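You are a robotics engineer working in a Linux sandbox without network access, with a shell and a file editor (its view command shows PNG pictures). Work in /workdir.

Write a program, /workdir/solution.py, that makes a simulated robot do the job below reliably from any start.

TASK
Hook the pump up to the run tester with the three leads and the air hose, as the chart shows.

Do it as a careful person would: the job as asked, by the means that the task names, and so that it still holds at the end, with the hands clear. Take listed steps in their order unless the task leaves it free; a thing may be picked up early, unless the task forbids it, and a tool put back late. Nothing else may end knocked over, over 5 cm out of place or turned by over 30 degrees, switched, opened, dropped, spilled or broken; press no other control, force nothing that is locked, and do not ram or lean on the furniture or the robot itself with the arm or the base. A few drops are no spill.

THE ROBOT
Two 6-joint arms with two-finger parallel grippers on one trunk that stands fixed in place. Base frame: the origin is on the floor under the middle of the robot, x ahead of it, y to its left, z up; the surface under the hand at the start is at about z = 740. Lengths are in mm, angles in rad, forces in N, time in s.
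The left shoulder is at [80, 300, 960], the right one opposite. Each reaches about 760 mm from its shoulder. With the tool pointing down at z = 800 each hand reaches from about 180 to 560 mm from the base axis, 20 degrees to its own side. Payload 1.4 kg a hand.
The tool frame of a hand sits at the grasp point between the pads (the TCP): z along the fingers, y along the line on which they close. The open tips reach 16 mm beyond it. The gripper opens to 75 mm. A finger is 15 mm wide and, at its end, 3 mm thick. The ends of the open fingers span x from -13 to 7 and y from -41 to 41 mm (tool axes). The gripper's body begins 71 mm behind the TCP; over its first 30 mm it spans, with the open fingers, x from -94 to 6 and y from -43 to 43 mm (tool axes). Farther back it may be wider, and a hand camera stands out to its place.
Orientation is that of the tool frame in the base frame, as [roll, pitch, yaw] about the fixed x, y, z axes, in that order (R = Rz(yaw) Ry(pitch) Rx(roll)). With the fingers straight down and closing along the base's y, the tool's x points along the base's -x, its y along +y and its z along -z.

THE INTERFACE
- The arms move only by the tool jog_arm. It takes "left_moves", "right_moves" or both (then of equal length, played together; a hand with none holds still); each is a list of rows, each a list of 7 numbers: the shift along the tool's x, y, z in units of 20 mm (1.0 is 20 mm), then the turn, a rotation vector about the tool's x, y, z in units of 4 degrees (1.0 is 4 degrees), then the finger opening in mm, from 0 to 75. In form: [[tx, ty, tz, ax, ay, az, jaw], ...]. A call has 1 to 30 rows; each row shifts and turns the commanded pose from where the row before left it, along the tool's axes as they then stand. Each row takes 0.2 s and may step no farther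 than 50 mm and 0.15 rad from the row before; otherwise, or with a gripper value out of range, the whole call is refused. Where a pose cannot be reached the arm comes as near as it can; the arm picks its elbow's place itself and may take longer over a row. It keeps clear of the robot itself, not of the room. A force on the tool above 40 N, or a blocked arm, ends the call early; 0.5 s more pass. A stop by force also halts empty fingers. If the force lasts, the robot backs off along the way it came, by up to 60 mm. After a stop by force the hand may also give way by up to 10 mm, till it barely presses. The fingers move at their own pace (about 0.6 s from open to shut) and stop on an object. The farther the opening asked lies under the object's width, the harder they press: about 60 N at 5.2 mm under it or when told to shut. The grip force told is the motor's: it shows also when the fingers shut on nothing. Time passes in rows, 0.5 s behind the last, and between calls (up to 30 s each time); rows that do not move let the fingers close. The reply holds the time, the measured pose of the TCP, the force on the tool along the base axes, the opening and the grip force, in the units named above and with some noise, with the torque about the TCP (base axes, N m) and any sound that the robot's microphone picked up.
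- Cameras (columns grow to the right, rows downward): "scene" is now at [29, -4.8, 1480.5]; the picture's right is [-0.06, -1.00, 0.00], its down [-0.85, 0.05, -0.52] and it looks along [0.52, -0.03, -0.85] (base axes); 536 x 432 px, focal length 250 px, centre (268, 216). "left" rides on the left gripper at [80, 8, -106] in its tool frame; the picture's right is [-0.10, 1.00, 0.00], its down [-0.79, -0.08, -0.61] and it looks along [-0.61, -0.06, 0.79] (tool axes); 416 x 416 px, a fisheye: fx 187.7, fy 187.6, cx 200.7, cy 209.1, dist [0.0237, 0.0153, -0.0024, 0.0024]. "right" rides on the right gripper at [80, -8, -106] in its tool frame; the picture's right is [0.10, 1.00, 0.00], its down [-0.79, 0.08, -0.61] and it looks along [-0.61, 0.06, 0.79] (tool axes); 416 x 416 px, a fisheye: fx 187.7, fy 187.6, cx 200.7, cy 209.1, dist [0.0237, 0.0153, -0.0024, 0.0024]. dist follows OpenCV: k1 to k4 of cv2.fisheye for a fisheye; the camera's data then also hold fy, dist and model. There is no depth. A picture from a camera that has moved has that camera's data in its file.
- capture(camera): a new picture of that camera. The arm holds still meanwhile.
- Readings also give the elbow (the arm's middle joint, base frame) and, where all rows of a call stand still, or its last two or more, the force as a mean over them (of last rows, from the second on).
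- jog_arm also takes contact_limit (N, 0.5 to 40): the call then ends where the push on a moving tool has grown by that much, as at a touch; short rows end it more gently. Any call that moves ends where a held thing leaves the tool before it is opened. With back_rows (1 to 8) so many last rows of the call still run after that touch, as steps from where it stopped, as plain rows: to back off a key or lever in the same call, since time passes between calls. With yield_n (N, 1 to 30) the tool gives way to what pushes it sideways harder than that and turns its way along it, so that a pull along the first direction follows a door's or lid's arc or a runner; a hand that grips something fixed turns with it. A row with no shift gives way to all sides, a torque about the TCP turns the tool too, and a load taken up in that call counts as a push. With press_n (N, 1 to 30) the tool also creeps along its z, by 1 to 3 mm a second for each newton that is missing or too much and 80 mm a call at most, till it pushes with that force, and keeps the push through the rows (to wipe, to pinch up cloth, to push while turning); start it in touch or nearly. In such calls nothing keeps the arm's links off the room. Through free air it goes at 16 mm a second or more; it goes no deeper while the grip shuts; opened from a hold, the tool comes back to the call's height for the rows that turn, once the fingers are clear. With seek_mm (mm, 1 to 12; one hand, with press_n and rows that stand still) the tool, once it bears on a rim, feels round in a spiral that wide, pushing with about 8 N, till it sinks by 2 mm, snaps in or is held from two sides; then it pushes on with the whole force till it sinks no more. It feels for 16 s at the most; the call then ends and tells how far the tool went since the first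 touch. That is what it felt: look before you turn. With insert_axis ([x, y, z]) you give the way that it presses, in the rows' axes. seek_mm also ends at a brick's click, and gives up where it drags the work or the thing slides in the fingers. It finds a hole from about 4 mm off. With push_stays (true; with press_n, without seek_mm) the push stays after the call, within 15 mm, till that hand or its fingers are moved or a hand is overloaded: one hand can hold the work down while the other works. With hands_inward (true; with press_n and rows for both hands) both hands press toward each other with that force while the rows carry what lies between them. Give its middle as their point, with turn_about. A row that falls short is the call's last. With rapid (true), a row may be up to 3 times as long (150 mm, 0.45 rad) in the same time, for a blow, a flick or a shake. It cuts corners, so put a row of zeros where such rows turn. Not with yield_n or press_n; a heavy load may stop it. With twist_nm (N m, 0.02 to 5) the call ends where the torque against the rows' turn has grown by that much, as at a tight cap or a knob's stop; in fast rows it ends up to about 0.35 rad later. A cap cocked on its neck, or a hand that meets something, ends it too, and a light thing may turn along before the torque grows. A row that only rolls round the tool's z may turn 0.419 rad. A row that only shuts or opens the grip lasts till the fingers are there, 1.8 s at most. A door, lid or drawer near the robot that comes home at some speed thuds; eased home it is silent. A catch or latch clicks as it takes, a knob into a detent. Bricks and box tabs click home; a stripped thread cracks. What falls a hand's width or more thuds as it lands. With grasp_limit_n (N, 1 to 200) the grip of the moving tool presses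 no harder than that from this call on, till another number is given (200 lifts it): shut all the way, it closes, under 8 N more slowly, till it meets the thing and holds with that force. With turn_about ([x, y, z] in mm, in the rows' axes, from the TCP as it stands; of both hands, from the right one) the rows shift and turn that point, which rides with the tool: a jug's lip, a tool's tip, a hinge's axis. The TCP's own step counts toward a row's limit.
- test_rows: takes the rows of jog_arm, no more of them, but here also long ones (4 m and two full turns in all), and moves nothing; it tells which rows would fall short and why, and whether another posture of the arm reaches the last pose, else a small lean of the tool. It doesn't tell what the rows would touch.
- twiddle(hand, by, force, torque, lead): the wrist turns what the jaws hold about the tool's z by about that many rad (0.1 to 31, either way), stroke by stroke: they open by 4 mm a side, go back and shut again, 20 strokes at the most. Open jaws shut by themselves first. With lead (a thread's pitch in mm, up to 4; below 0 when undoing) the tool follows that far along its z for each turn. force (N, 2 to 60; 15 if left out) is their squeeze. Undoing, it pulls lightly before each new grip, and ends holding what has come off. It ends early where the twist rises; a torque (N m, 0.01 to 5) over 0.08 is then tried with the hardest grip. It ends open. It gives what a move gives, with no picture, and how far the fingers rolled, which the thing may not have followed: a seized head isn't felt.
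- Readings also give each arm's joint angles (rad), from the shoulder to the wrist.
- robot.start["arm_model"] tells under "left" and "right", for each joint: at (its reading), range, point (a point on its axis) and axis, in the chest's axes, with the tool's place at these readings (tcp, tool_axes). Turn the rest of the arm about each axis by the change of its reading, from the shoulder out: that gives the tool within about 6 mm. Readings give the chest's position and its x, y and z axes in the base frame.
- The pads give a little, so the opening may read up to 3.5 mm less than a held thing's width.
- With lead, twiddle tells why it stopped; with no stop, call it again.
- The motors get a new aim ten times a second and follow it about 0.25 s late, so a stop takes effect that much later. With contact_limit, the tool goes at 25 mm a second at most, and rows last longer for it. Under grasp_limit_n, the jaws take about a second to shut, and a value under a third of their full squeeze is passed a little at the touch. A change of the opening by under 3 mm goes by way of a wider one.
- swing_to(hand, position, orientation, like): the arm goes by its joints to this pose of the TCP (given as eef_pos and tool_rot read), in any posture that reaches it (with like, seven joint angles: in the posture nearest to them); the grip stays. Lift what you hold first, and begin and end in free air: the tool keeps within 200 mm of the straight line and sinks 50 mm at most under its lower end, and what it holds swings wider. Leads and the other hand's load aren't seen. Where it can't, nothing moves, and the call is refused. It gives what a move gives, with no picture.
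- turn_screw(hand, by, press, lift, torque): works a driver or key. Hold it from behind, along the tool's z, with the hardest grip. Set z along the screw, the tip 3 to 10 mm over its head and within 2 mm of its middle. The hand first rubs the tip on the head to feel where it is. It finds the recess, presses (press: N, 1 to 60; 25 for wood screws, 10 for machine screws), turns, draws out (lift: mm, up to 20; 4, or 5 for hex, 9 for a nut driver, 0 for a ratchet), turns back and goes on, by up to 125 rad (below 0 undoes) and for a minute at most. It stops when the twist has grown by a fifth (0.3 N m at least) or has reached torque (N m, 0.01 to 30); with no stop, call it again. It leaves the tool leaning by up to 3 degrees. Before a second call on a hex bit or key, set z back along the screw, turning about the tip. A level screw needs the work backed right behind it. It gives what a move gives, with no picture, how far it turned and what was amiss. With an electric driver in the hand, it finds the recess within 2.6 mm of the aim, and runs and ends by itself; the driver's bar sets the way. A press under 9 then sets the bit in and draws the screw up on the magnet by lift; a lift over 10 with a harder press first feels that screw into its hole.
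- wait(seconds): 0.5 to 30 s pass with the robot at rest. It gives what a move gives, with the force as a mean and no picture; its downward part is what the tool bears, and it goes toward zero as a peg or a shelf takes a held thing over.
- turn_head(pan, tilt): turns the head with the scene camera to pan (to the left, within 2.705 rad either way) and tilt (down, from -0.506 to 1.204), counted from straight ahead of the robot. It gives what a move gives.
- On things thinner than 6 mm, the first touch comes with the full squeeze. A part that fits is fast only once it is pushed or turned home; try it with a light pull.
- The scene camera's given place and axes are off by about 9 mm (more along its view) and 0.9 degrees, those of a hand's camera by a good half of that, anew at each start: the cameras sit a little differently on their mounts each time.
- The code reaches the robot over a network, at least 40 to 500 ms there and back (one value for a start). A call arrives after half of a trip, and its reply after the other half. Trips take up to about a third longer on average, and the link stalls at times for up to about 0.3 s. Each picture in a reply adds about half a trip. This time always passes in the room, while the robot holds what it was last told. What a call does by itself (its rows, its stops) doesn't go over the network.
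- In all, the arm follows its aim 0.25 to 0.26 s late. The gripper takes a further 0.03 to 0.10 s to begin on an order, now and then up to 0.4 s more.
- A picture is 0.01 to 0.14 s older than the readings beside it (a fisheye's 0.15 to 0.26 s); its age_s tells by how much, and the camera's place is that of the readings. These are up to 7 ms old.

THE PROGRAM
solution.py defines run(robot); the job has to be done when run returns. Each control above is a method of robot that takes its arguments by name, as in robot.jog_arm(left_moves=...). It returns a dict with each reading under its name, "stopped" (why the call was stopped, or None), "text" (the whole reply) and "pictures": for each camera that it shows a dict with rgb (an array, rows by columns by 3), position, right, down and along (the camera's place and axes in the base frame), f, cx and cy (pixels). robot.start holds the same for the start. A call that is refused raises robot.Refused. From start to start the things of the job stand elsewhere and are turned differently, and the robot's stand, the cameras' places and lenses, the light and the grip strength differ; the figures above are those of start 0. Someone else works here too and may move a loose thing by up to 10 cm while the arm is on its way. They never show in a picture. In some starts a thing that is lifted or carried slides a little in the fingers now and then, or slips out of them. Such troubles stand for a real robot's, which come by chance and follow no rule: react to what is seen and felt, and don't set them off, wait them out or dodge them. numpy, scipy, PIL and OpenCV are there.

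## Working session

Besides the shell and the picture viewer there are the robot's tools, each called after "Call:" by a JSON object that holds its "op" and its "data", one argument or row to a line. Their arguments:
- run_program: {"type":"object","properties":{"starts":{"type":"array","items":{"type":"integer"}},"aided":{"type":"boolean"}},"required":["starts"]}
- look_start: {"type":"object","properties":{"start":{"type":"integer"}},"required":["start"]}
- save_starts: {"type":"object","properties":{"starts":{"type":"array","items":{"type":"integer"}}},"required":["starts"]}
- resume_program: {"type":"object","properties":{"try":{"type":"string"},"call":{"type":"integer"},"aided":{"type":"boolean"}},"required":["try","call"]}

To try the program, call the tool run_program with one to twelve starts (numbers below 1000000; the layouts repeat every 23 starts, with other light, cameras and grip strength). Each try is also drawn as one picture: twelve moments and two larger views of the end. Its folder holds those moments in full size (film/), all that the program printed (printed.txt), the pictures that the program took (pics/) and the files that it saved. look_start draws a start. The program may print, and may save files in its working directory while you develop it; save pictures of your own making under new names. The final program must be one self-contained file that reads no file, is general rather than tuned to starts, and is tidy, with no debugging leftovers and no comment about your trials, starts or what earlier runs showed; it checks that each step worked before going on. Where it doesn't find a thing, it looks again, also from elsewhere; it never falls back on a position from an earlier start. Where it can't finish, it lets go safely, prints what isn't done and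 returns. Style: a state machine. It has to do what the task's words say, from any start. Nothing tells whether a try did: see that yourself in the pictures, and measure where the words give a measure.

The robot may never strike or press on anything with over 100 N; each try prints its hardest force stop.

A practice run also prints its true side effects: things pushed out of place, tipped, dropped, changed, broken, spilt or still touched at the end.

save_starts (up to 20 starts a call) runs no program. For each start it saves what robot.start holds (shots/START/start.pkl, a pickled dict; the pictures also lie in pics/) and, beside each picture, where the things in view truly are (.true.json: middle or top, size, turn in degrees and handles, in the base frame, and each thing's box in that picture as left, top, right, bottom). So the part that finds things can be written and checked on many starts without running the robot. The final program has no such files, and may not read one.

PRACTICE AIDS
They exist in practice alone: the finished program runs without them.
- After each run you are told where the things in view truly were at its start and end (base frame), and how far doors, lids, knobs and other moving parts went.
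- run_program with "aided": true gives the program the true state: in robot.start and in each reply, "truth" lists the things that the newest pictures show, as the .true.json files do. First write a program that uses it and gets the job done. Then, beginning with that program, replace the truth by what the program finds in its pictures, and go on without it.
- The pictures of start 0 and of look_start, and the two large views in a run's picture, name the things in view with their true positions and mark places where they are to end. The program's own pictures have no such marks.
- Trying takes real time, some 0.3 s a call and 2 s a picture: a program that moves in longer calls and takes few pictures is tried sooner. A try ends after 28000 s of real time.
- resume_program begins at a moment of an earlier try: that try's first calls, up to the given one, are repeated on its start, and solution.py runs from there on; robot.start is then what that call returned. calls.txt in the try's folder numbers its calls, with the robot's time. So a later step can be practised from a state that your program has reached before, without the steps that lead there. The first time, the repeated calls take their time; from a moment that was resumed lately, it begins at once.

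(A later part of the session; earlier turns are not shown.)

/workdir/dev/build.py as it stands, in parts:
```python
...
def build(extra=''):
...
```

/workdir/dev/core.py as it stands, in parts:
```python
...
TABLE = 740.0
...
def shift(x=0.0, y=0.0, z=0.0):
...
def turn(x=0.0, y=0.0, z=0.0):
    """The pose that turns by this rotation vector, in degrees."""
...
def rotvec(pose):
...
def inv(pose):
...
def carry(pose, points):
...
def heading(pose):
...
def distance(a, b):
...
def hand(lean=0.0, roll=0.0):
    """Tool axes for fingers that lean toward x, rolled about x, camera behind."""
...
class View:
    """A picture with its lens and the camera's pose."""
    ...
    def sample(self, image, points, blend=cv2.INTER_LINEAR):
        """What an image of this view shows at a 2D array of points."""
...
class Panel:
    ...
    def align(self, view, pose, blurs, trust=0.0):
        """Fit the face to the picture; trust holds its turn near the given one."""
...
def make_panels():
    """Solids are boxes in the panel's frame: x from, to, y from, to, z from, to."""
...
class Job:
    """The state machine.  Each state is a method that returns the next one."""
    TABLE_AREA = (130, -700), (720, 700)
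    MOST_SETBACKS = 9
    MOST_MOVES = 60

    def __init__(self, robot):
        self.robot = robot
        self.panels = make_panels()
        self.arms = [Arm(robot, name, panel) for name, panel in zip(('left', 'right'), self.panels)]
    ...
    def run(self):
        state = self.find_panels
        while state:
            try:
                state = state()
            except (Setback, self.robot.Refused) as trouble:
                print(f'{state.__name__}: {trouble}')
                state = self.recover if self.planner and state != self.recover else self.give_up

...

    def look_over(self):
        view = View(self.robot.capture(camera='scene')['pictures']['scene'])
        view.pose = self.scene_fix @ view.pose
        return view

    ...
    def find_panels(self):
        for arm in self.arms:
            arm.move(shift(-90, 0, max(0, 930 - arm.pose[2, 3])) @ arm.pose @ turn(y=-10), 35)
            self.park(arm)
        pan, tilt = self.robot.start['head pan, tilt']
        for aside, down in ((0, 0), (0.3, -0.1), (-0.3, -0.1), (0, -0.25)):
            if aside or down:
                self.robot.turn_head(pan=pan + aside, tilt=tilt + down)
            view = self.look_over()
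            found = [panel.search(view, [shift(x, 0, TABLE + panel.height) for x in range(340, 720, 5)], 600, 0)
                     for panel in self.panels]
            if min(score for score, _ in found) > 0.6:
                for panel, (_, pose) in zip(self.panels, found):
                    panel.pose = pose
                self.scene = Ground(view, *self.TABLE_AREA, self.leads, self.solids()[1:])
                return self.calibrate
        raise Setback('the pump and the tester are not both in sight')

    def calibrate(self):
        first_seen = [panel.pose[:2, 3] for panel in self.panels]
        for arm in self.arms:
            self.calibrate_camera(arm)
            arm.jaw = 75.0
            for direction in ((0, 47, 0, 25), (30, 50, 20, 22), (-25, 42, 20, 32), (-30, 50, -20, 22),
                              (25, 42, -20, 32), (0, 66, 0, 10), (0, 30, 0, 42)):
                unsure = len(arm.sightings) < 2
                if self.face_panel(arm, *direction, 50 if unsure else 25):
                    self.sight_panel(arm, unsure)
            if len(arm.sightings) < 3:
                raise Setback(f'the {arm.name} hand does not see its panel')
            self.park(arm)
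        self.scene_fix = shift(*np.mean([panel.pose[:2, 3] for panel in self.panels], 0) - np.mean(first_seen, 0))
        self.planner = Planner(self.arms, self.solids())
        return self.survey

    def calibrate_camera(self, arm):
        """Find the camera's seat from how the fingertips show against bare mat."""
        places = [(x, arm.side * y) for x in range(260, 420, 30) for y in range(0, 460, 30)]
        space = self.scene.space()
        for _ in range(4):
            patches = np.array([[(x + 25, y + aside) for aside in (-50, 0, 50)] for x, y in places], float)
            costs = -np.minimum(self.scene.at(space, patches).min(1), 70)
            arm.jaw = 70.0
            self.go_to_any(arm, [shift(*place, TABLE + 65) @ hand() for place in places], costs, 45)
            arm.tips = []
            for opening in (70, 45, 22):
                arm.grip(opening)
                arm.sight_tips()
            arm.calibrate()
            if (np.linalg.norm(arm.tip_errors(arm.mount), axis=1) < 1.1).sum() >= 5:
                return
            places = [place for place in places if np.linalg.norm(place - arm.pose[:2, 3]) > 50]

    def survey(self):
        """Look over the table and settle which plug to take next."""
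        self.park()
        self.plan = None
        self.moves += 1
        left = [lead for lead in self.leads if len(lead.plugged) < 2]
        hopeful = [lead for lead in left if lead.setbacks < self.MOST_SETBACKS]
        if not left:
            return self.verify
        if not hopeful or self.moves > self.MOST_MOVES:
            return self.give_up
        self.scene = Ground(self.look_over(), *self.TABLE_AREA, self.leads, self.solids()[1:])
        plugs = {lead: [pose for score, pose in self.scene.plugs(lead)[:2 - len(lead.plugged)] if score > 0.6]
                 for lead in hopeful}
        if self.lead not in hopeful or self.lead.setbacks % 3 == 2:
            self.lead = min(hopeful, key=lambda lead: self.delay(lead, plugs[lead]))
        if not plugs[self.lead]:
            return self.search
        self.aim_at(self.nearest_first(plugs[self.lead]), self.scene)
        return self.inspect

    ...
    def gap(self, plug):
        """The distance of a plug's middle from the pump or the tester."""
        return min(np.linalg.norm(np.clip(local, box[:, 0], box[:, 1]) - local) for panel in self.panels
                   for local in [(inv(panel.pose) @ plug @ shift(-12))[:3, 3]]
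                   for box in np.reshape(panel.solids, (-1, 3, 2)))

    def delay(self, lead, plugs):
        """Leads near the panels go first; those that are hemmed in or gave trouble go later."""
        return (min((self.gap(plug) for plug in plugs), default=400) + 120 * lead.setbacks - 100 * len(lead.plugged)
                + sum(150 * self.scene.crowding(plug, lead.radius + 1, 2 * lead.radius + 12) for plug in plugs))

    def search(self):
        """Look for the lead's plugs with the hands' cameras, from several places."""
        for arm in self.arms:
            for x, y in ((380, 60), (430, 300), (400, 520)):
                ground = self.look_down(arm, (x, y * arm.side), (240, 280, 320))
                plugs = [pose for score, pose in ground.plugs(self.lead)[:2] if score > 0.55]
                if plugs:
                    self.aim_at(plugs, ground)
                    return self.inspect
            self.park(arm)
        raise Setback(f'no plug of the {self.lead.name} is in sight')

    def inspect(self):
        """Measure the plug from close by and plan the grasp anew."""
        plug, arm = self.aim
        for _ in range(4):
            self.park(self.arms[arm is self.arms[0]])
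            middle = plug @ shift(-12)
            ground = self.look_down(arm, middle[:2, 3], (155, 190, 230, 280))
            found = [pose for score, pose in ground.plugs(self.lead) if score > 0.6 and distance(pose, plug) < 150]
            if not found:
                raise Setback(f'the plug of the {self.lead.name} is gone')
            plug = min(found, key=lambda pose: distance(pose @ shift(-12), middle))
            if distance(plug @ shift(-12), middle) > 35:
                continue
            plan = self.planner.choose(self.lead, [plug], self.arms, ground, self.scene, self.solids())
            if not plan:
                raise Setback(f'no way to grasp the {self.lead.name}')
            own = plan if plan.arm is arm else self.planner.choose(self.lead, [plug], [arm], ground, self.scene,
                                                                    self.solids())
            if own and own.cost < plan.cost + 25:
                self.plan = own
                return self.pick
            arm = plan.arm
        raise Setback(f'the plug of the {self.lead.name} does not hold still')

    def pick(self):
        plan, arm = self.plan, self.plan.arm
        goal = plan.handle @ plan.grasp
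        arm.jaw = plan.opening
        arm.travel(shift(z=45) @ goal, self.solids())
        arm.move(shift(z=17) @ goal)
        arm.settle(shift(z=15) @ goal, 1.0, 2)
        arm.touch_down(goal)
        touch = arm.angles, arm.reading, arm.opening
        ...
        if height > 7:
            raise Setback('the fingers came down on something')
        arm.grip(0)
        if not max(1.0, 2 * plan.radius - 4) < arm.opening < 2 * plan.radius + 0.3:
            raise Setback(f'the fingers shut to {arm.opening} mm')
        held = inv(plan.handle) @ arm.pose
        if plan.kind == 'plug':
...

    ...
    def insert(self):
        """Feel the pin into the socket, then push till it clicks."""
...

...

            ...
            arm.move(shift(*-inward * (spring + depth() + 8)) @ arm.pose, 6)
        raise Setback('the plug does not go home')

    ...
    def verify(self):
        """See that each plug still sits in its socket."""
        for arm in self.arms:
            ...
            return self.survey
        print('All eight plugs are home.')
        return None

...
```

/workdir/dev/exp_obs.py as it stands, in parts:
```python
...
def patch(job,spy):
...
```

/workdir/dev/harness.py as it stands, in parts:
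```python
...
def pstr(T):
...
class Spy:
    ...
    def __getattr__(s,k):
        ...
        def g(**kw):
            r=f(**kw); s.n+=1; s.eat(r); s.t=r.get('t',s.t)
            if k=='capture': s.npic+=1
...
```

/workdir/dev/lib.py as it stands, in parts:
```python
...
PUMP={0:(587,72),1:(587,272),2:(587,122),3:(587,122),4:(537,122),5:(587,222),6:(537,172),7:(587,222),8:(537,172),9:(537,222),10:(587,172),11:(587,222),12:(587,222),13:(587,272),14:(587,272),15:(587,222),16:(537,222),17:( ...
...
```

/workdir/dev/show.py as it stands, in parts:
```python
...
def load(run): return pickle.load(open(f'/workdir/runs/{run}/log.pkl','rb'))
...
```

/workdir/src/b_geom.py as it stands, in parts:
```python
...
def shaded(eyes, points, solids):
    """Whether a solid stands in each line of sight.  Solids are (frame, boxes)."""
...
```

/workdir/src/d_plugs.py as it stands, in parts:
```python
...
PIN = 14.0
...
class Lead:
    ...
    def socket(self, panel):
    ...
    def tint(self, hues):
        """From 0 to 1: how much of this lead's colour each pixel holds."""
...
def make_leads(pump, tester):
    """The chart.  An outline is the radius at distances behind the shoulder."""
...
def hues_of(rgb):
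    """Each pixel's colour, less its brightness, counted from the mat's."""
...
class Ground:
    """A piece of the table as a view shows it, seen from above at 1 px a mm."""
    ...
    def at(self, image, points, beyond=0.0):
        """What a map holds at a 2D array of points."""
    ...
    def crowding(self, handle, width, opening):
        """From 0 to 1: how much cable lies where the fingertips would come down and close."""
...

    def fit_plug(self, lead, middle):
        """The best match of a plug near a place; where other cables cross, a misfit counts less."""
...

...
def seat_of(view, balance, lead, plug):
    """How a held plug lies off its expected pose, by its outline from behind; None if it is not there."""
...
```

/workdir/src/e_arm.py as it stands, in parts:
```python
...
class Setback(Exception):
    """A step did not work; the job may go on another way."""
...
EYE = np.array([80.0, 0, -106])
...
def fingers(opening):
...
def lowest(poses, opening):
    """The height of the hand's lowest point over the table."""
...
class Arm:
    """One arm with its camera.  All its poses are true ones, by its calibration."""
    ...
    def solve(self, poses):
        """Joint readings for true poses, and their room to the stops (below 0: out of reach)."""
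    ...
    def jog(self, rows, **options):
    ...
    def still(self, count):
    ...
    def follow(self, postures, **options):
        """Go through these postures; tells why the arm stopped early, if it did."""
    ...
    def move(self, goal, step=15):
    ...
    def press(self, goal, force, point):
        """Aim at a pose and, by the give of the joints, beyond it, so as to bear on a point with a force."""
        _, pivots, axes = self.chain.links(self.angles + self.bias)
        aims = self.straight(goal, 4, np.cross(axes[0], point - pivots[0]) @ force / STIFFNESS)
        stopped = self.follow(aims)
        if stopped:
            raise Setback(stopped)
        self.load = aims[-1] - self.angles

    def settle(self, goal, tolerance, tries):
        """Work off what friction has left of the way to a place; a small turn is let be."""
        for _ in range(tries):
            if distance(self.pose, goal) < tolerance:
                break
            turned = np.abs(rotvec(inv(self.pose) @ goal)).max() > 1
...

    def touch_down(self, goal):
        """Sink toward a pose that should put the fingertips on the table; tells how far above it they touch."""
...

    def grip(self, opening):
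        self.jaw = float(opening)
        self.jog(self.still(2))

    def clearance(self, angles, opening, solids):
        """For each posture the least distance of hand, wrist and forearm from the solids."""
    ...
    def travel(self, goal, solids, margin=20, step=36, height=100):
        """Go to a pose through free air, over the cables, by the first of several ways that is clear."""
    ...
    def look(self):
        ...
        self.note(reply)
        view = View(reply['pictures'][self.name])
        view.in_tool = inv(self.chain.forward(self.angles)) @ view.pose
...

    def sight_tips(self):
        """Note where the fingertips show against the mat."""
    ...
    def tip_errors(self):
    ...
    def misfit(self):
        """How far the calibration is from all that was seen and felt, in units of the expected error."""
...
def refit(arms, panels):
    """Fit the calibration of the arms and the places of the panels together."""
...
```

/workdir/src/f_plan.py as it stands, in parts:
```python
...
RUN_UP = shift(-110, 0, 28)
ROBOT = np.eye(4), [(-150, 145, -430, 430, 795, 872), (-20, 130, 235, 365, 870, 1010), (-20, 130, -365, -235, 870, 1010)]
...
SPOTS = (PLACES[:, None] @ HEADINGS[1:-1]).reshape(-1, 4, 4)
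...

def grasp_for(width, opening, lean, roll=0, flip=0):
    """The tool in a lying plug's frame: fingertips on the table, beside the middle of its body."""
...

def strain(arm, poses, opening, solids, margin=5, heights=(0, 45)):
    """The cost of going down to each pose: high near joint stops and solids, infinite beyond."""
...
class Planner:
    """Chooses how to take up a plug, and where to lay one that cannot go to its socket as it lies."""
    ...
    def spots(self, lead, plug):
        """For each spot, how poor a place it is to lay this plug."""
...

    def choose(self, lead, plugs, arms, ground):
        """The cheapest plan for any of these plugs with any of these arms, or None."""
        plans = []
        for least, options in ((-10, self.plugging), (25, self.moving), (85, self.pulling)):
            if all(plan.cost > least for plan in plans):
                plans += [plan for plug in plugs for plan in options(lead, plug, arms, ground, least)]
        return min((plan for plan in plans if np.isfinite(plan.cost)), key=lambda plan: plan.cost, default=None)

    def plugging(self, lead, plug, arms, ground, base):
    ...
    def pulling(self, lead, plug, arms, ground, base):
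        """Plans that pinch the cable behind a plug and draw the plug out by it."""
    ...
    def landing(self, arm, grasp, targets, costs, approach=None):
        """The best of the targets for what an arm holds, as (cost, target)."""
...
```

```bash
cd /workdir && cat > src/g_job.py <<'EOF'


# ------------------------------------------------------------------ the job

class Job:
    """The state machine.  Each state is a method that returns the next one."""
    TABLE_AREA = (130, -700), (720, 700)
    AIMS = (0, 0.7), (0, 4), (2.5, 2), (-2.5, 2)  # across and up from the socket's middle, try by try
    MOST_SETBACKS = 14
    MOST_ROUNDS = 80

    def __init__(self, robot):
        self.robot = robot
        self.panels = make_panels()
        self.arms = [Arm(robot, name) for name in ('left', 'right')]
        self.leads = make_leads(*self.panels)
        self.scene_fix = np.eye(4)
        self.scene = self.planner = self.aim = self.plan = self.socket = None
        self.lead = self.leads[0]
        self.rounds = self.misses = 0

    def run(self):
        ways_out = {self.find_panels: self.give_up, self.calibrate: self.give_up, self.give_up: None,
                    self.enter: self.withdraw, self.push: self.withdraw,
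                    self.bring: self.set_aside, self.measure: self.set_aside, self.withdraw: self.set_aside,
                    self.set_aside: self.put_down, self.lay_down: self.put_down, self.get_clear: self.survey}
        state = self.find_panels
        while state:
            try:
                state = state()
            except (Setback, self.robot.Refused) as trouble:
                print(f'{state.__name__}: {trouble}')
                self.lead.setbacks += 1
                state = ways_out.get(state, self.get_clear)

    # what the states share

    def solids(self):
        plugs = [(lead.socket(panel), [(-38, 0, -8, 8, -8, 8)]) for lead in self.leads for panel in lead.plugged]
        return [ROBOT, *((panel.pose, panel.solids) for panel in self.panels if panel.pose is not None), *plugs]

    def park(self, *arms):
        for arm in arms or self.arms:
            if distance(arm.pose, arm.parking) > 40:
                arm.travel(arm.parking, self.solids(), 30, 45)

    def park_other(self, arm):
        self.park(self.arms[arm is self.arms[0]])

    def look_over(self):
        view = View(self.robot.capture(camera='scene')['pictures']['scene'])
        view.pose = self.scene_fix @ view.pose
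        return view

    def go_to_any(self, arm, poses, costs, margin):
        """Go to the cheapest of these poses that the arm reaches in the clear; tells whether there was one."""
        poses = np.array(poses)
        angles, room = arm.solve(poses)
        able = np.flatnonzero((room > 0.08) & (lowest(poses, arm.jaw) > 30))
        able = able[arm.clearance(angles[able], arm.jaw, self.solids()) > margin]
        if not len(able):
            return False
        costs = np.array(costs, float) + 6 * np.abs(angles - arm.angles).max(1)
        arm.travel(poses[able[costs[able].argmin()]], self.solids(), margin)
        return True

    def face_panel(self, arm, panel, yaw, lean, roll, slope, margin=25, nearest=160):
        """Bring the camera as near to a panel as the hand allows, from one direction."""
        ranges = range(nearest, nearest + 180, 15)
        axes = turn(z=yaw) @ hand(lean, roll)
        eyes = [panel.pose @ shift(*panel.middle) @ turn(z=yaw) @ turn(y=slope) @ shift(-back) for back in ranges]
        return self.go_to_any(arm, [shift(*eye[:3, 3] - carry(axes, EYE)) @ axes for eye in eyes], ranges, margin)

    def sight_panel(self, arm, panel, search):
        """Measure a panel with the hand's camera and refit the calibration."""
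        view, guess = arm.look(), panel.pose
        if search:
            about = shift(*panel.middle)
            guess = panel.search(view, [guess @ about @ shift(x) @ turn(x=roll) @ inv(about)
                                        for x in range(-30, 31, 15) for roll in (-5, 0, 5)], 60, 45)[1]
        found, match = panel.align(view, guess, (2, 1, 0.5))
        if match > 0.85:
            arm.sightings.append((panel, arm.angles, view.in_tool, inv(view.pose) @ found))
            refit(self.arms, self.panels)

    def sight_fingers(self, arm):
        """Find the camera's seat from how the fingertips show against bare mat."""
        places = [(x, arm.side * y) for x in range(260, 420, 30) for y in range(0, 460, 30)]
        space = self.scene.space()
        for _ in range(4):
            patches = np.array([[(x + 25, y + aside) for aside in (-50, 0, 50)] for x, y in places], float)
            costs = -np.minimum(self.scene.at(space, patches).min(1), 70)
            arm.jaw = 70.0
            self.go_to_any(arm, [shift(*place, TABLE + 65) @ hand() for place in places], costs, 45)
            arm.tips = []
            for opening in (70, 45, 22):
                arm.grip(opening)
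                arm.sight_tips()
            refit(self.arms, self.panels)
            if (np.linalg.norm(arm.tip_errors(), axis=1) < 1.1).sum() >= 5:
                return
            places = [place for place in places if np.linalg.norm(place - arm.pose[:2, 3]) > 50]

    def look_down(self, arm, place, heights=(180, 215, 260), facing=None):
        """The table about a place as the hand's camera sees it from above, or None if it cannot."""
        self.park_other(arm)
        ways = np.array(list(product(range(-150, 181, 30), (0, -15, 15), heights, (0, 13, 24))), float)
        yaws, leans, heights, slants = ways.T
        backs = heights * np.tan(np.radians(leans + slants))
        poses = np.array([shift(*place, TABLE) @ turn(z=yaw) @ shift(*[-back, 0, height] - carry(hand(lean), EYE))
                          @ hand(lean) for yaw, lean, back, height in zip(yaws, leans, backs, heights)])
        around = [[*place, TABLE + 7]] + 14 * np.array([[1, 0, 0], [-1, 0, 0], [0, 1, 0], [0, -1, 0]])
        hidden = shaded(carry(poses, [EYE]), around, self.solids()[1:]).mean(1)
        costs = 0.15 * heights + 50 * np.abs(backs) / heights + 0.1 * np.abs(leans) + 200 * hidden
        if facing is not None:
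            costs += 6 * (1 - np.cos(np.radians(yaws - facing)))
        if not self.go_to_any(arm, poses, costs, 18):
            return None
        ground = Ground(arm.look(), np.subtract(place, 300), np.add(place, 300), self.leads, self.solids()[1:])
        arm.balance = ground.balance
        return ground

    def look_closely(self, arm, plug):
        """The arm that got a view of a plug, the given one if it can, and that view."""
        for arm in sorted(self.arms, key=lambda other: other is not arm):
            ground = self.look_down(arm, (plug @ shift(-12))[:2, 3], facing=heading(plug))
            if ground:
                return arm, ground
        self.lead.phantoms.append(plug)
        raise Setback(f'no view of the {self.lead.name}')

    def aim_at(self, plugs, ground):
        """Settle the plug to look at closely, and the arm that looks.  One that lies against a panel goes first."""
        plugs = [plug for plug in plugs if self.gap(plug) < 45][:1] or plugs
        plans = [(self.planner.choose(self.lead, [plug], self.arms, ground), plug) for plug in plugs]
        plan, plug = min(plans, key=lambda pair: pair[0].cost if pair[0] else np.inf)
        self.aim = plan.arm if plan else self.arms[int(plug[1, 3] < 0)], plug

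    def gap(self, plug):
        """The distance of a plug's middle from the pump or the tester."""
        return min(np.linalg.norm(np.clip(local, box[:, 0], box[:, 1]) - local) for panel in self.panels
                   for local in [(inv(panel.pose) @ plug @ shift(-12))[:3, 3]]
                   for box in np.reshape(panel.solids, (-1, 3, 2)))

    def delay(self, lead, plugs):
        """Leads near the panels go first; those that are hemmed in or gave trouble go later."""
        hemmed = sum(self.scene.crowding(plug, 2 * lead.radius, 2 * lead.radius + 11) for plug in plugs)
        return (min((self.gap(plug) for plug in plugs), default=400) + 100 * hemmed + 60 * lead.setbacks
                - 200 * len(lead.plugged) - 100 * (lead is self.lead and self.rounds > 1))

    def held(self):
        """The pose of the plug in the fingers."""
        return self.plan.arm.pose @ inv(self.plan.grasp)

    def bear(self, shoulder, force=0):
        """Aim the held plug at a place in the socket's frame and push it inward; tells of an early stop."""
        pose = self.socket @ shift(*shoulder)
        return self.plan.arm.press(pose @ self.plan.grasp, force * pose[:3, 0], carry(pose, [PIN / 2, 0, 0]))

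    def shoulder(self):
        """Where the held plug's shoulder is in the socket's frame."""
        return (inv(self.socket) @ self.held())[:3, 3]

    # the states

    def find_panels(self):
        for arm in self.arms:
            arm.move(shift(-90, 0, max(0, 930 - arm.pose[2, 3])) @ arm.pose @ turn(y=-10), 35)
            self.park(arm)
        pan, tilt = self.robot.start['head pan, tilt']
        for aside, down in ((0, 0), (0.3, -0.1), (-0.3, -0.1), (0, -0.25)):
            if aside or down:
                self.robot.turn_head(pan=pan + aside, tilt=tilt + down)
            view = self.look_over()
            found = [panel.search(view, [shift(x, 0, TABLE + panel.height) for x in range(340, 720, 5)], 600, 0)
                     for panel in self.panels]
            if min(score for score, _ in found) > 0.6:
                for panel, (_, pose) in zip(self.panels, found):
                    panel.pose = pose
                self.scene = Ground(view, *self.TABLE_AREA, self.leads, self.solids()[1:])
                return self.calibrate
        raise Setback('the pump and the tester are not both in sight')

    def calibrate(self):
        """Each hand looks at its fingertips, at its own panel from many sides, and at the other one."""
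        first_seen = np.mean([panel.pose[:2, 3] for panel in self.panels], 0)
        for arm, (own, other) in zip(self.arms, (self.panels, self.panels[::-1])):
            self.sight_fingers(arm)
            arm.jaw = 75.0
            for direction in ((0, 47, 0, 25), (30, 50, 20, 22), (-25, 42, 20, 32), (-30, 50, -20, 22),
                              (25, 42, -20, 32), (0, 66, 0, 10), (0, 30, 0, 42)):
                unsure = len(arm.sightings) < 2
                if self.face_panel(arm, own, *direction, 50 if unsure else 25):
                    self.sight_panel(arm, own, unsure)
            if len(arm.sightings) < 3:
                raise Setback(f'the {arm.name} hand does not see its panel')
            for yaw in (-10, -35):
                if self.face_panel(arm, other, yaw * arm.side, 47, 0, 25, 50):
                    self.sight_panel(arm, other, True)
            self.park(arm)
        self.scene_fix = shift(*np.mean([panel.pose[:2, 3] for panel in self.panels], 0) - first_seen)
        self.planner = Planner(self.arms, self.leads, self.solids())
        return self.survey

    def survey(self):
        """Look over the table and settle which plug to take next."""
        self.plan = None
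        self.rounds += 1
        if self.rounds > self.MOST_ROUNDS:
            return self.give_up
        self.park()
        if any('pop' in arm.sounds for arm in self.arms) or not any(lead.wanting for lead in self.leads):
            return self.verify
        hopeful = [lead for lead in self.leads if lead.wanting and lead.setbacks < self.MOST_SETBACKS]
        if not hopeful:
            return self.give_up
        self.planner.solids = self.solids()
        self.planner.scene = self.scene = Ground(self.look_over(), *self.TABLE_AREA, self.leads, self.solids()[1:])
        plugs = {lead: self.scene.loose_plugs(lead) for lead in hopeful}
        self.lead = min(hopeful, key=lambda lead: self.delay(lead, plugs[lead]))
        if not plugs[self.lead]:
            return self.search
        self.aim_at(plugs[self.lead], self.scene)
        return self.inspect

    def search(self):
        """Look for the lead's plugs with the hands' cameras, from several places."""
        for arm in self.arms:
            for x, y in ((380, 40), (430, 280), (400, 500)):
                ground = self.look_down(arm, (x, y * arm.side), (240, 280, 320))
                plugs = ground and ground.loose_plugs(self.lead)
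                if plugs:
                    self.aim_at(plugs, ground)
                    return self.inspect
        return self.fish

    def fish(self):
        """With no plug to be seen, draw the lead out by its cable where a plug may be hidden."""
        lead = self.lead
        strands = sorted(self.scene.strands(lead), key=lambda pose: np.hypot(pose[0, 3] - 390, pose[1, 3] / 3))
        ends = [*lead.phantoms, *strands[-1:]]
        if not ends:
            raise Setback(f'the {lead.name} is not in sight')
        end = ends[self.rounds % len(ends)]
        arm, ground = self.look_closely(self.arms[int(end[1, 3] < 0)], end)
        self.plan = cheapest(self.planner.pulling(lead, end, [arm], ground, 0))
        if not self.plan:
            raise Setback(f'no way to grasp the {lead.name}')
        return self.pick

    def inspect(self):
        """Measure the plug from close by and plan the grasp anew."""
        lead, (arm, plug) = self.lead, self.aim
        for _ in range(4):
            arm, ground = self.look_closely(arm, plug)
            found = [(distance(pose @ shift(-12), plug @ shift(-12)), score, pose)
                     for score, pose in ground.plugs(lead) if score > 0.6]
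            if not found:
                break
            strayed, _, plug = min(found, key=lambda candidate: candidate[0] - 300 * candidate[1])
            if strayed > 40:
                continue
            plan = self.planner.choose(lead, [plug], self.arms, ground)
            if not plan:
                lead.phantoms.append(plug)
                raise Setback(f'no way to grasp the {lead.name}')
            own = plan if plan.arm is arm else self.planner.choose(lead, [plug], [arm], ground)
            if own and own.cost < plan.cost + 15:
                self.plan = own
                return self.pick
            arm = plan.arm
        lead.phantoms.append(plug)
        raise Setback(f'no plug of the {lead.name} lies here')

    def pick(self):
        """Set the fingertips on the table beside the handle, shut them and lift."""
        plan, arm = self.plan, self.plan.arm
        self.planner.failures.append((plan.kind, plan.handle))
        goal = plan.handle @ plan.grasp
        arm.jaw = plan.opening
        arm.travel(shift(z=45) @ goal, self.solids())
        arm.move(shift(z=17) @ goal)
        arm.settle(shift(z=15) @ goal, 1.0, 2)
        if arm.touch_down(goal) > 7:
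            raise Setback('the fingers came down on something')
        arm.press(arm.pose, [0, 0, -4], carry(arm.pose, [0, 0, 16]))
        touch, height = arm.angles, (arm.pose - goal)[2, 3]
        arm.grip(0)
        if not max(0.8, plan.width - 4.5) < arm.opening < plan.width + 0.3:
            raise Setback(f'the fingers shut to {arm.opening} mm')
        if abs(height) < 5:
            arm.touches.append(touch)
        if plan.kind == 'plug':
            tool = inv(plan.handle) @ arm.pose
            grasp = grasp_for(plan.width, 0, np.degrees(np.arctan2(tool[0, 2], -tool[2, 2])))
            plan.grasp = shift(tool[0, 3] - grasp[0, 3]) @ grasp
        self.lead.phantoms.clear()
        arm.move(shift(z=25 if plan.kind == 'pull' else 50) @ arm.pose)
        return self.bring if plan.kind == 'plug' else self.lay_down

    def lay_down(self):
        """Carry what is held to the target; a plug comes in pin first, so that its cable trails."""
        plan, arm = self.plan, self.plan.arm
        goal = plan.target @ plan.grasp
        if plan.kind == 'pull':
            arm.travel(shift(z=25) @ goal, self.solids(), step=18, height=25)
        else:
            arm.travel(plan.target @ RUN_UP @ plan.grasp, self.solids(), step=22)
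        arm.move(shift(z=10) @ goal)
        arm.touch_down(goal)
        return self.get_clear

    def bring(self):
        plan = self.plan
        self.socket, self.misses = self.lead.socket(plan.panel), 0
        plan.arm.travel(self.socket @ shift(-PIN - 35, 0, 35) @ plan.grasp, self.solids(), step=22)
        return self.measure

    def measure(self):
        """Hold the plug before its socket, and measure both in one picture."""
        lead, plan, arm, panel = self.lead, self.plan, self.plan.arm, self.plan.panel
        for _ in range(2):
            arm.move(self.socket @ shift(-PIN - 12) @ plan.grasp)
            view = arm.look()
            seat = seat_of(view, arm.balance, lead, self.held())
            if seat is None:
                raise Setback('the plug does not show between the fingers')
            plan.grasp = inv(seat) @ plan.grasp
            if not np.isfinite(strain(arm, (self.socket @ plan.grasp)[None], 13, self.solids()[:3], 2, (0,))[0]):
                raise Setback('the plug sits too far askew')
            if abs(rotvec(seat)[1]) < 3:
                break
        for guess in (panel.pose, panel.search(view, [panel.pose], 12, 12)[1]):
            found, match = panel.align(view, guess, (1.5, 0.5), 30)
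            place = carry(found, [0, -panel.sockets[lead.labels[panel]], 0])
            error = place + arm.stretch * (place - view.pose[:3, 3]) - lead.socket(panel)[:3, 3]
            if match > 0.7 and np.linalg.norm(error) < 13:
                self.socket = shift(*error) @ lead.socket(panel)
                break
        return self.enter

    def enter(self):
        """Slide the pin into the socket's mouth, without force."""
        arm, aim = self.plan.arm, self.AIMS[self.misses]
        arm.sounds = [sound for sound in arm.sounds if sound == 'pop']
        for before, tolerance in ((8, 1.0), (4, 0.6)):
            arm.settle(self.socket @ shift(-PIN - before, *aim) @ self.plan.grasp, tolerance, 2)
        self.bear((-3, *aim))
        return self.push

    def push(self):
        """Push harder and harder along the socket's axis, till the plug snaps home."""
        arm = self.plan.arm
        for force, beyond in ((5, 2), (9, 2), (12, 2), (15, 2), (15, 8), (15, 16)):
            depth, across, up = self.shoulder()
            if arm.latched or abs(across) > 4 or not -4.5 < up < 6 or (force > 9 and depth < -9):
                break
            if self.bear((min(depth, 3) + beyond, across, up), force):
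                break
        depth, across, up = self.shoulder()
        self.bear((min(depth, 0.5), across, up))
        return self.release if arm.latched else self.withdraw

    def withdraw(self):
        """Back out along the socket's axis, for another try if one is left."""
        self.plan.arm.move(shift(*-(PIN + 12 + self.shoulder()[0]) * self.socket[:3, 0]) @ self.plan.arm.pose, 6)
        self.misses += 1
        if self.misses == len(self.AIMS):
            raise Setback('the plug does not go home')
        return self.measure

    def release(self):
        self.lead.plugged.add(self.plan.panel)
        self.planner.failures.pop()
        self.plan.arm.grip(self.plan.width + 6)
        self.plan.arm.move(shift(-14, 0, 50) @ self.plan.arm.pose)
        refit(self.arms, self.panels)
        return self.survey

    def set_aside(self):
        """Choose a good spot for a plug that has to be taken up afresh."""
        plan = self.plan
        if plan.arm.opening < 2:
            return self.get_clear
        costs = self.planner.spots(self.lead, self.held())
        cost, plan.target = self.planner.landing(plan.arm, plan.grasp, shift(z=plan.width / 2) @ SPOTS, costs, RUN_UP)
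        return self.lay_down if np.isfinite(cost) else self.put_down

    def put_down(self):
        """Lower what is held where it is, or a little farther from the panels."""
        arm = self.plan.arm
        if arm.opening > 0.8:
            down = shift(z=-lowest(arm.pose, 0)) @ arm.pose
            goals = np.array([shift(-back, 0, 0) @ down for back in range(0, 130, 20)])
            goal = goals[np.isfinite(strain(arm, goals, 22, self.solids(), 8)).argmax()]
            arm.move(shift((goal - down)[0, 3]) @ arm.pose)
            arm.move(shift(z=15) @ goal)
            arm.touch_down(goal)
        return self.get_clear

    def get_clear(self):
        """Let go and lift the hands."""
        for arm in self.arms:
            if distance(arm.pose, arm.parking) > 40:
                if arm.jaw == 0:
                    arm.grip(max(arm.opening + 10, 18))
                arm.rise(50)
        return self.survey

    def verify(self):
        """See that each plug still sits in its socket."""
        along, across = np.mgrid[-22:-5:2, -3:4:1.5]
        body = np.stack([along, across, 0 * along], -1)
        for arm, panel in zip(self.arms, self.panels):
            arm.jaw, arm.sounds = 75.0, []
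            if self.face_panel(arm, panel, 0, 20, 0, 48, nearest=250):
                view = arm.look()
                for lead in self.leads:
                    rgb = view.sample(view.rgb, carry(lead.socket(panel), body))
                    if panel in lead.plugged and lead.tint(hues_of(rgb * arm.balance)).mean() < 0.15:
                        print(f'verify: the {lead.name} has come out of {lead.labels[panel]}')
                        lead.plugged.remove(panel)
            self.park(arm)
        if any(lead.wanting for lead in self.leads):
            return self.survey
        print('All eight plugs are home.')
        return None

    def give_up(self):
        for lead in self.leads:
            for panel in lead.wanting:
                print(f'Not done: the {lead.name} is not in {lead.labels[panel]}.')
        self.park()
EOF
python3 - <<'EOF'
import re
p='/workdir/src/e_arm.py'; s=open(p).read()
s=s.replace('''        """Aim at a pose and, by the give of the joints, beyond it, so as to bear on a point with a force."""
''','''        """Aim at a pose and, by the give of the joints, beyond it, so as to bear on a point with a force."""
''')
s=s.replace('''        stopped = self.follow(aims)
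        if stopped:
            raise Setback(stopped)
        self.load = aims[-1] - self.angles
''','''        stopped = self.follow(aims)
        if not stopped:
            self.load = aims[-1] - self.angles
        return stopped

    def rise(self, height):
        """Lift the hand straight up, or up and back as far as the arm reaches."""
        goals = np.array([shift(-back, 0, height * part) @ self.pose for part in (1, 0.5) for back in (0, 25)])
        self.move(goals[(self.solve(goals)[1] > 0).argmax()])
''')
s=s.replace('''        self.jaw = float(opening)
        self.jog(self.still(2))
''','''        aim, self.jaw = self.angles + self.load, float(opening)
        self.jog(self.still(2))
        self.load = aim - self.angles
''')
open(p,'w').write(s)
p='/workdir/src/d_plugs.py'; s=open(p).read()
s=s.replace('''    def fit_plug(self''','''    def loose_plugs(self, lead):
        """The likeliest plugs, as many as the lead has loose, less those that a close look has ruled out."""
        return [pose for score, pose in self.plugs(lead)
                if score > 0.6 and all(distance(pose, phantom) > 25 for phantom in lead.phantoms)][:len(lead.wanting)]

    def fit_plug(self''')
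open(p,'w').write(s)
p='/workdir/src/f_plan.py'; s=open(p).read()
s=s.replace('''def grasp_for(''','''def cheapest(plans):
    return min((plan for plan in plans if np.isfinite(plan.cost)), key=lambda plan: plan.cost, default=None)


def grasp_for(''',1)
s=s.replace('''    def choose(self, lead, plugs, arms, ground):
        """The cheapest plan for any of these plugs with any of these arms, or None."""
''','''    def choose(self, lead, plug, arms, ground):
        """The cheapest plan for a plug with any of these arms, or None."""
''')
s=s.replace('''                plans += [plan for plug in plugs for plan in options(lead, plug, arms, ground, least)]
        return min((plan for plan in plans if np.isfinite(plan.cost)), key=lambda plan: plan.cost, default=None)
''','''                plans += options(lead, plug, arms, ground, least)
        return cheapest(plans)
''')
open(p,'w').write(s)
p='/workdir/src/g_job.py'; s=open(p).read()
s=s.replace('choose(self.lead, [plug],','choose(self.lead, plug,').replace('choose(lead, [plug],','choose(lead, plug,')
open(p,'w').write(s)
EOF
cat > dev/trace_job.py <<'EOF'
"dev wrapper: runs core.Job with logging"
from harness import *
import core, copy
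from core import *
def slim(v):
    w=copy.copy(v); w.rgb=v.rgb.astype('u1'); w.free=v.free.astype('u1'); return w
class Enough(BaseException): pass
STATES='find_panels calibrate survey search fish inspect pick lay_down bring measure enter push withdraw release set_aside put_down get_clear verify give_up'.split()
def main(robot,limit=2500,patch=None):
    sys.stdout=open('out.txt','w',buffering=1); spy=Spy(robot); log=[]; t0=time.time(); job=Job(spy); cur=['']; last={}
    if patch: patch(job,spy)
    def pl(p): return f"{p.kind} {p.arm.name} cost {p.cost:.0f} plug {pstr(p.handle)} open {p.opening} lean {np.degrees(np.arcsin(p.grasp[0,2])):.0f} gx {p.grasp[0,3]:.1f} -> {pstr(p.target) if p.target is not None else job.lead.labels[p.panel]}" if p else 'None'
    def true(P):
        c=(P@shift(-12))[:3,3]; T=[t for t in spy.truth if 'plug' in t['name'] and job.lead.name.split()[0].replace('air','hose') in t['name']]
        if not T: return ''
        t=min(T,key=lambda t:np.linalg.norm(np.array(t['centre'])-c))
        return f"true d {np.array(t['centre'])-c} z {t['centre'][2]} yaw {t.get('yaw')} tilt {t.get('tilt')}"
    def wrap(cls,name,after=None,state=False):
        f=getattr(cls,name)
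        def g(*a,**k):
            if state and name=='survey' and spy.t>limit: raise Enough()
            if state: cur[0]=name; print(f'== {name} #{spy.n} t={spy.t:.0f} real={time.time()-t0:.0f}',job.lead.name)
            try: r=f(*a,**k)
            except Exception as e:
                if state and not isinstance(e,Setback): traceback.print_exc(file=sys.stdout)
                raise
            if after: after(r,*a)
            return r
        g.__name__=name; setattr(cls,name,g)
    def keep(v,who):
        log.append(dict(tag=cur[0],view=slim(v),who=who,n=spy.n,truth=spy.truth,lead=job.lead.name,plan=job.plan and {k:(job.panels.index(x) if k=='panel' and x else x) for k,x in vars(job.plan).items() if k!='arm'},
             panels=[p.pose for p in job.panels],arms=[dict(mount=a.mount,bias=a.bias,fit=a.fit,pose=a.pose,angles=a.angles,balance=a.balance,opening=a.opening) for a in job.arms],plugged=[[job.panels.index(p) for p in l.plugged] for l in job.leads],failures=job.planner and list(job.planner.failures)))
    wrap(Arm,'look',lambda r,s:keep(r,s.name)); wrap(Job,'look_over',lambda r,s:keep(r,'scene'))
    after=dict(
      calibrate=lambda r,s:[print(' ',a.name,len(a.sightings),a.fit,pstr(p.pose),np.abs(a.tip_errors()).max(1),'misfit %.1f'%np.abs(a.misfit()).max()) for a,p in zip(s.arms,s.panels)],
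      survey=lambda r,s:r==s.inspect and print('  aim',s.lead.name,pstr(s.aim[1]),s.aim[0].name),
      search=lambda r,s:r==s.inspect and print('  aim',s.lead.name,pstr(s.aim[1]),s.aim[0].name),
      inspect=lambda r,s:(print('  plan',pl(s.plan)),print('  ',true(s.plan.handle))), fish=lambda r,s:print('  plan',pl(s.plan)),
      pick=lambda r,s:print('  opening',s.plan.arm.opening,'grasp',pstr(s.plan.grasp)),
      set_aside=lambda r,s:s.plan.target is not None and print('  aside',pstr(s.plan.target)),
      measure=lambda r,s:print('  socket',pstr(s.socket),'d',(s.socket-s.lead.socket(s.plan.panel))[:3,3],true(s.held())))
    for n in STATES: wrap(Job,n,after.get(n),True)
    wrap(core,'seat_of',lambda r,*a:print('  held','None' if r is None else 'z%.1f/p%.0f'%((r@shift(-12))[2,3],rotvec(r)[1])))
    wrap(Panel,'align',lambda r,*a:cur[0]=='measure' and print('  match %.2f'%r[1]))
    wrap(Arm,'touch_down',lambda r,s,goal:(last.update(goal=goal),print('  touch',(s.pose-goal)[:3,3],rotvec(inv(goal)@s.pose))))
    wrap(Arm,'press',lambda r,s,*a:cur[0]=='pick' and print('  pressed',(s.pose-last['goal'])[:3,3]))
    wrap(Arm,'settle',lambda r,s,*a:cur[0]=='enter' and print('   settled',pstr(inv(job.socket)@job.held())))
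    wrap(Job,'bear',lambda r,s,sh,F=0:print('   #%d bear'%spy.n,np.array(sh),F,'->',pstr(inv(job.socket)@job.held()),spy.last[s.plan.arm.name+'_force'],s.plan.arm.opening,s.plan.arm.sounds))
    try: job.run()
    except Enough: print('time cap')
    except Exception: traceback.print_exc(file=sys.stdout)
    finally:
        msg=f"real {time.time()-t0:.0f} t {spy.t:.0f} calls {spy.n} pics {spy.npic} plugged {[len(l.plugged) for l in job.leads]} setbacks {[l.setbacks for l in job.leads]} rounds {job.rounds}"
        print(msg); pickle.dump(log,open('log.pkl','wb')); sys.stdout.close(); sys.stdout=sys.__stdout__; print(msg)
EOF
sed -i 's/r=f(\*\*kw); s.n+=1;/r=f(**kw); s.last=r; s.n+=1;/' dev/harness.py
cat > dev/mk.sh <<'EOF'
#!/bin/bash
cd /workdir; python3 dev/build.py
cat > solution.py <<F
import sys; sys.path.insert(0,'/workdir/dev')
import trace_job
def run(robot): trace_job.main(robot,${1:-2500})
F
echo "# $(md5sum dev/core.py)" >> solution.py
EOF
python3 dev/build.py && python3 -m pyflakes dev/core.py 2>&1 | head
```

```text
python3.13: No module named pyflakes
```

```bash
cd /workdir && cat > dev/t30.py <<'EOF'
import sys; sys.path.insert(0,'/workdir/dev')
from show import *
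from lib import PUMP
import json,glob
def fake(s):
    class R: start=pickle.load(open(f'/workdir/shots/{s}/start.pkl','rb')); Refused=KeyError
    job=Job(R); px,py=PUMP[s]
    job.panels[0].pose=shift(px-57,py+50,801); job.panels[1].pose=shift(px-57,py-240,802)
    T=json.load(open(glob.glob(f'/workdir/shots/{s}/pics/*scene.true.json')[0])); T=T if isinstance(T,list) else [v for v in T.values() if isinstance(v,list)][0]
    t=time.time(); job.planner=Planner(job.arms,job.leads,job.solids()); 
    job.planner.solids=job.solids(); job.planner.scene=job.scene=Ground(View(R.start['pictures']['scene']),*job.TABLE_AREA,job.leads,job.solids()[1:])
    return job,T,time.time()-t
def pl(p,lead): return f"{p.kind} {p.arm.name} c{p.cost:.0f} {pstr(p.handle)} o{p.opening} l{np.degrees(np.arcsin(p.grasp[0,2])):.0f} -> {pstr(p.target) if p.target is not None else lead.labels[p.panel]}" if p else 'None'
if __name__=='__main__':
  for s in map(int,sys.argv[1:]):
    job,T,dt=fake(s); print('###',s,PUMP[s],'%.1fs'%dt,{(a.name[0]+l.labels[p]):round(c) for (a,l,p),c in job.planner.reach.items() if np.isfinite(c)})
    for lead in job.leads:
        for sc,plug in job.scene.plugs(lead)[:3]:
            t=time.time(); p=job.planner.choose(lead,plug,job.arms,job.scene); print('  ',lead.name[:4],'%.2f'%sc,pstr(plug),pl(p,lead),'%.1fs'%(time.time()-t))
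        print('    strands',len(job.scene.strands(lead)))
EOF
python3 dev/t30.py 0 5; grep -h "^  left\|^  right" runs/011_start*/out.txt | cut -c1-140
```

```text
### 0 (587, 72) 4.0s {'lU1': 5, 'lU2': 6, 'lZ2': 7, 'lOUT': 8, 'rU1': 13, 'rLINE': 3, 'rU2': 12, 'rNEUTRAL': 2, 'rZ2': 11, 'rSTART': 4, 'rOUT': 10, 'rFLOW': 0}
   red  1.01 [382.9 86.8 746.5 | -109.0 0.0 0.0] plug left c32 [382.9 86.8 746.5 | -109.0 0.0 0.0] o24.0 l49 -> U1 2.4s
   red  1.01 [341.7 100.6 746.5 | -109.0 0.0 0.0] plug left c-5 [341.7 100.6 746.5 | -109.0 0.0 0.0] o24.0 l49 -> U1 0.1s
    strands 17
   blue 1.00 [377.1 -247.0 746.5 | 82.0 0.0 0.0] plug right c116 [377.1 -247.0 746.5 | 82.0 0.0 0.0] o20.0 l49 -> NEUTRAL 2.6s
   blue 0.90 [332.6 -240.0 746.5 | 85.0 0.0 0.0] pull right c113 [317.2 -359.2 742.0 | 79.5 0.0 0.0] o18 l0 -> [282.0 0.0 742.0 | 79.5 0.0 0.0] 3.0s
    strands 6
   purp 0.84 [603.9 254.5 746.5 | -56.0 0.0 0.0] plug left c2 [603.9 254.5 746.5 | -56.0 0.0 0.0] o24.0 l49 -> Z2 0.1s
   purp 0.75 [566.7 231.7 746.5 | -57.0 0.0 0.0] plug left c7 [566.7 231.7 746.5 | -57.0 0.0 0.0] o24.0 l49 -> Z2 0.1s
    strands 9
   air  1.03 [356.0 -156.6 748.0 | 88.0 0.0 0.0] plug right c-9 [356.0 -156.6 748.0 | 88.0 0.0 0.0] o27 l49 -> FLOW 0.2s
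   air  0.83 [400.6 -157.2 748.0 | 86.0 0.0 0.0] plug right c-5 [400.6 -157.2 748.0 | 86.0 0.0 0.0] o27 l49 -> FLOW 0.1s
   air  0.62 [351.3 -224.8 748.0 | -96.0 0.0 0.0] plug left c-2 [351.3 -224.8 748.0 | -96.0 0.0 0.0] o27 l49 -> OUT 0.1s
    strands 16
### 5 (587, 222) 4.3s {'lU1': 1, 'lLINE': 11, 'lU2': 2, 'lNEUTRAL': 12, 'lZ2': 3, 'lSTART': 10, 'lOUT': 3, 'lFLOW': 13, 'rLINE': 7, 'rNEUTRAL': 6, 'rSTART': 8, 'rFLOW': 5}
   red  0.97 [398.3 259.0 746.5 | -83.0 0.0 0.0] plug left c-9 [398.3 259.0 746.5 | -83.0 0.0 0.0] o24.0 l49 -> U1 0.1s
   red  0.87 [355.5 251.2 746.5 | -82.0 0.0 0.0] plug left c-9 [355.5 251.2 746.5 | -82.0 0.0 0.0] o24.0 l49 -> U1 0.1s
    strands 31
   blue 0.82 [473.2 -20.1 746.5 | 94.0 0.0 0.0] move right c57 [473.2 -20.1 746.5 | 94.0 0.0 0.0] o21.0 l0 -> [422.0 35.0 746.5 | -30.0 0.0 0.0] 2.5s
   blue 0.81 [517.0 -16.1 746.5 | 95.0 0.0 0.0] pull left c122 [473.8 -91.2 742.0 | 100.5 0.0 0.0] o18 l-49 -> [366.0 105.0 742.0 | 100.5 0.0 0.0] 1.7s
    strands 11
   purp 0.69 [445.5 351.1 746.5 | -73.0 0.0 0.0] plug left c-3 [445.5 351.1 746.5 | -73.0 0.0 0.0] o24.0 l49 -> Z2 0.1s
    strands 8
   air  0.93 [332.0 -21.8 748.0 | 118.0 0.0 0.0] plug right c-5 [332.0 -21.8 748.0 | 118.0 0.0 0.0] o27 l49 -> FLOW 0.1s
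   air  0.91 [371.3 -1.8 748.0 | 116.0 0.0 0.0] plug right c-4 [371.3 -1.8 748.0 | 116.0 0.0 0.0] o27 l49 -> FLOW 0.1s
   air  0.58 [465.9 -205.1 748.0 | -64.0 0.0 0.0] plug left c27 [465.9 -205.1 748.0 | -64.0 0.0 0.0] o23 l49 -> OUT 1.9s
    strands 19
  left 6 [ 0.   0.2  0.3  0.4  0.6  0.2  0.3 -8.6  9.4 -0.9  0.1  0.1  2.9] [530.7 121.5 800.8 | 0.0 0.0 0.0] [0.2 0.4 0.2 0.1 0.3 0.5]
  right 7 [ 0.1 -0.1  0.1  3.2  0.1  0.7 -3.3 -1.1  5.2 -0.2  0.3 -0.   1.6] [516.8 -166.6 801.6 | -0.1 0.0 0.0] [0.3 0.1 0.2 0.2 0.1 0.7]
  left 7 [-0.1 -0.5  0.2 -3.4 -0.6  3.8  2.8 -3.6  5.3 -0.3  0.2  0.4  2.7] [545.4 317.5 799.8 | -0.1 0.0 0.0] [0.2 0.4 0.1 0.1 0.4 0.2]
  right 6 [-0.5 -0.2  0.7  0.6 -1.8  0.   2.7 -2.7  3.7 -0.3  0.1 -0.4  1.4] [524.3 35.0 801.1 | 0.2 0.0 0.0] [0.2 0.2 0.8 0.4 0.2 1.1]
  left 7 [-0.1  0.   0.2 -1.5  1.4  1.9  2.8 -1.9  3.   0.  -0.2  0.1  1.7] [485.9 175.7 798.8 | -0.1 0.0 0.0] [0.2 0.1 0.2 0.1 0.4 0.3]
  right 7 [ -0.1  -0.4   0.2  -0.8  -0.1   0.7  -1.2  -6.7 -10.8  -0.3  -0.   -0.5   2.1] [483.9 -117.7 800.1 | 0.0 0.0 0.0] [0.5 0.  0.2 0.
```

```bash
cd /workdir && dev/mk.sh 450
```

```text
(no output)
```

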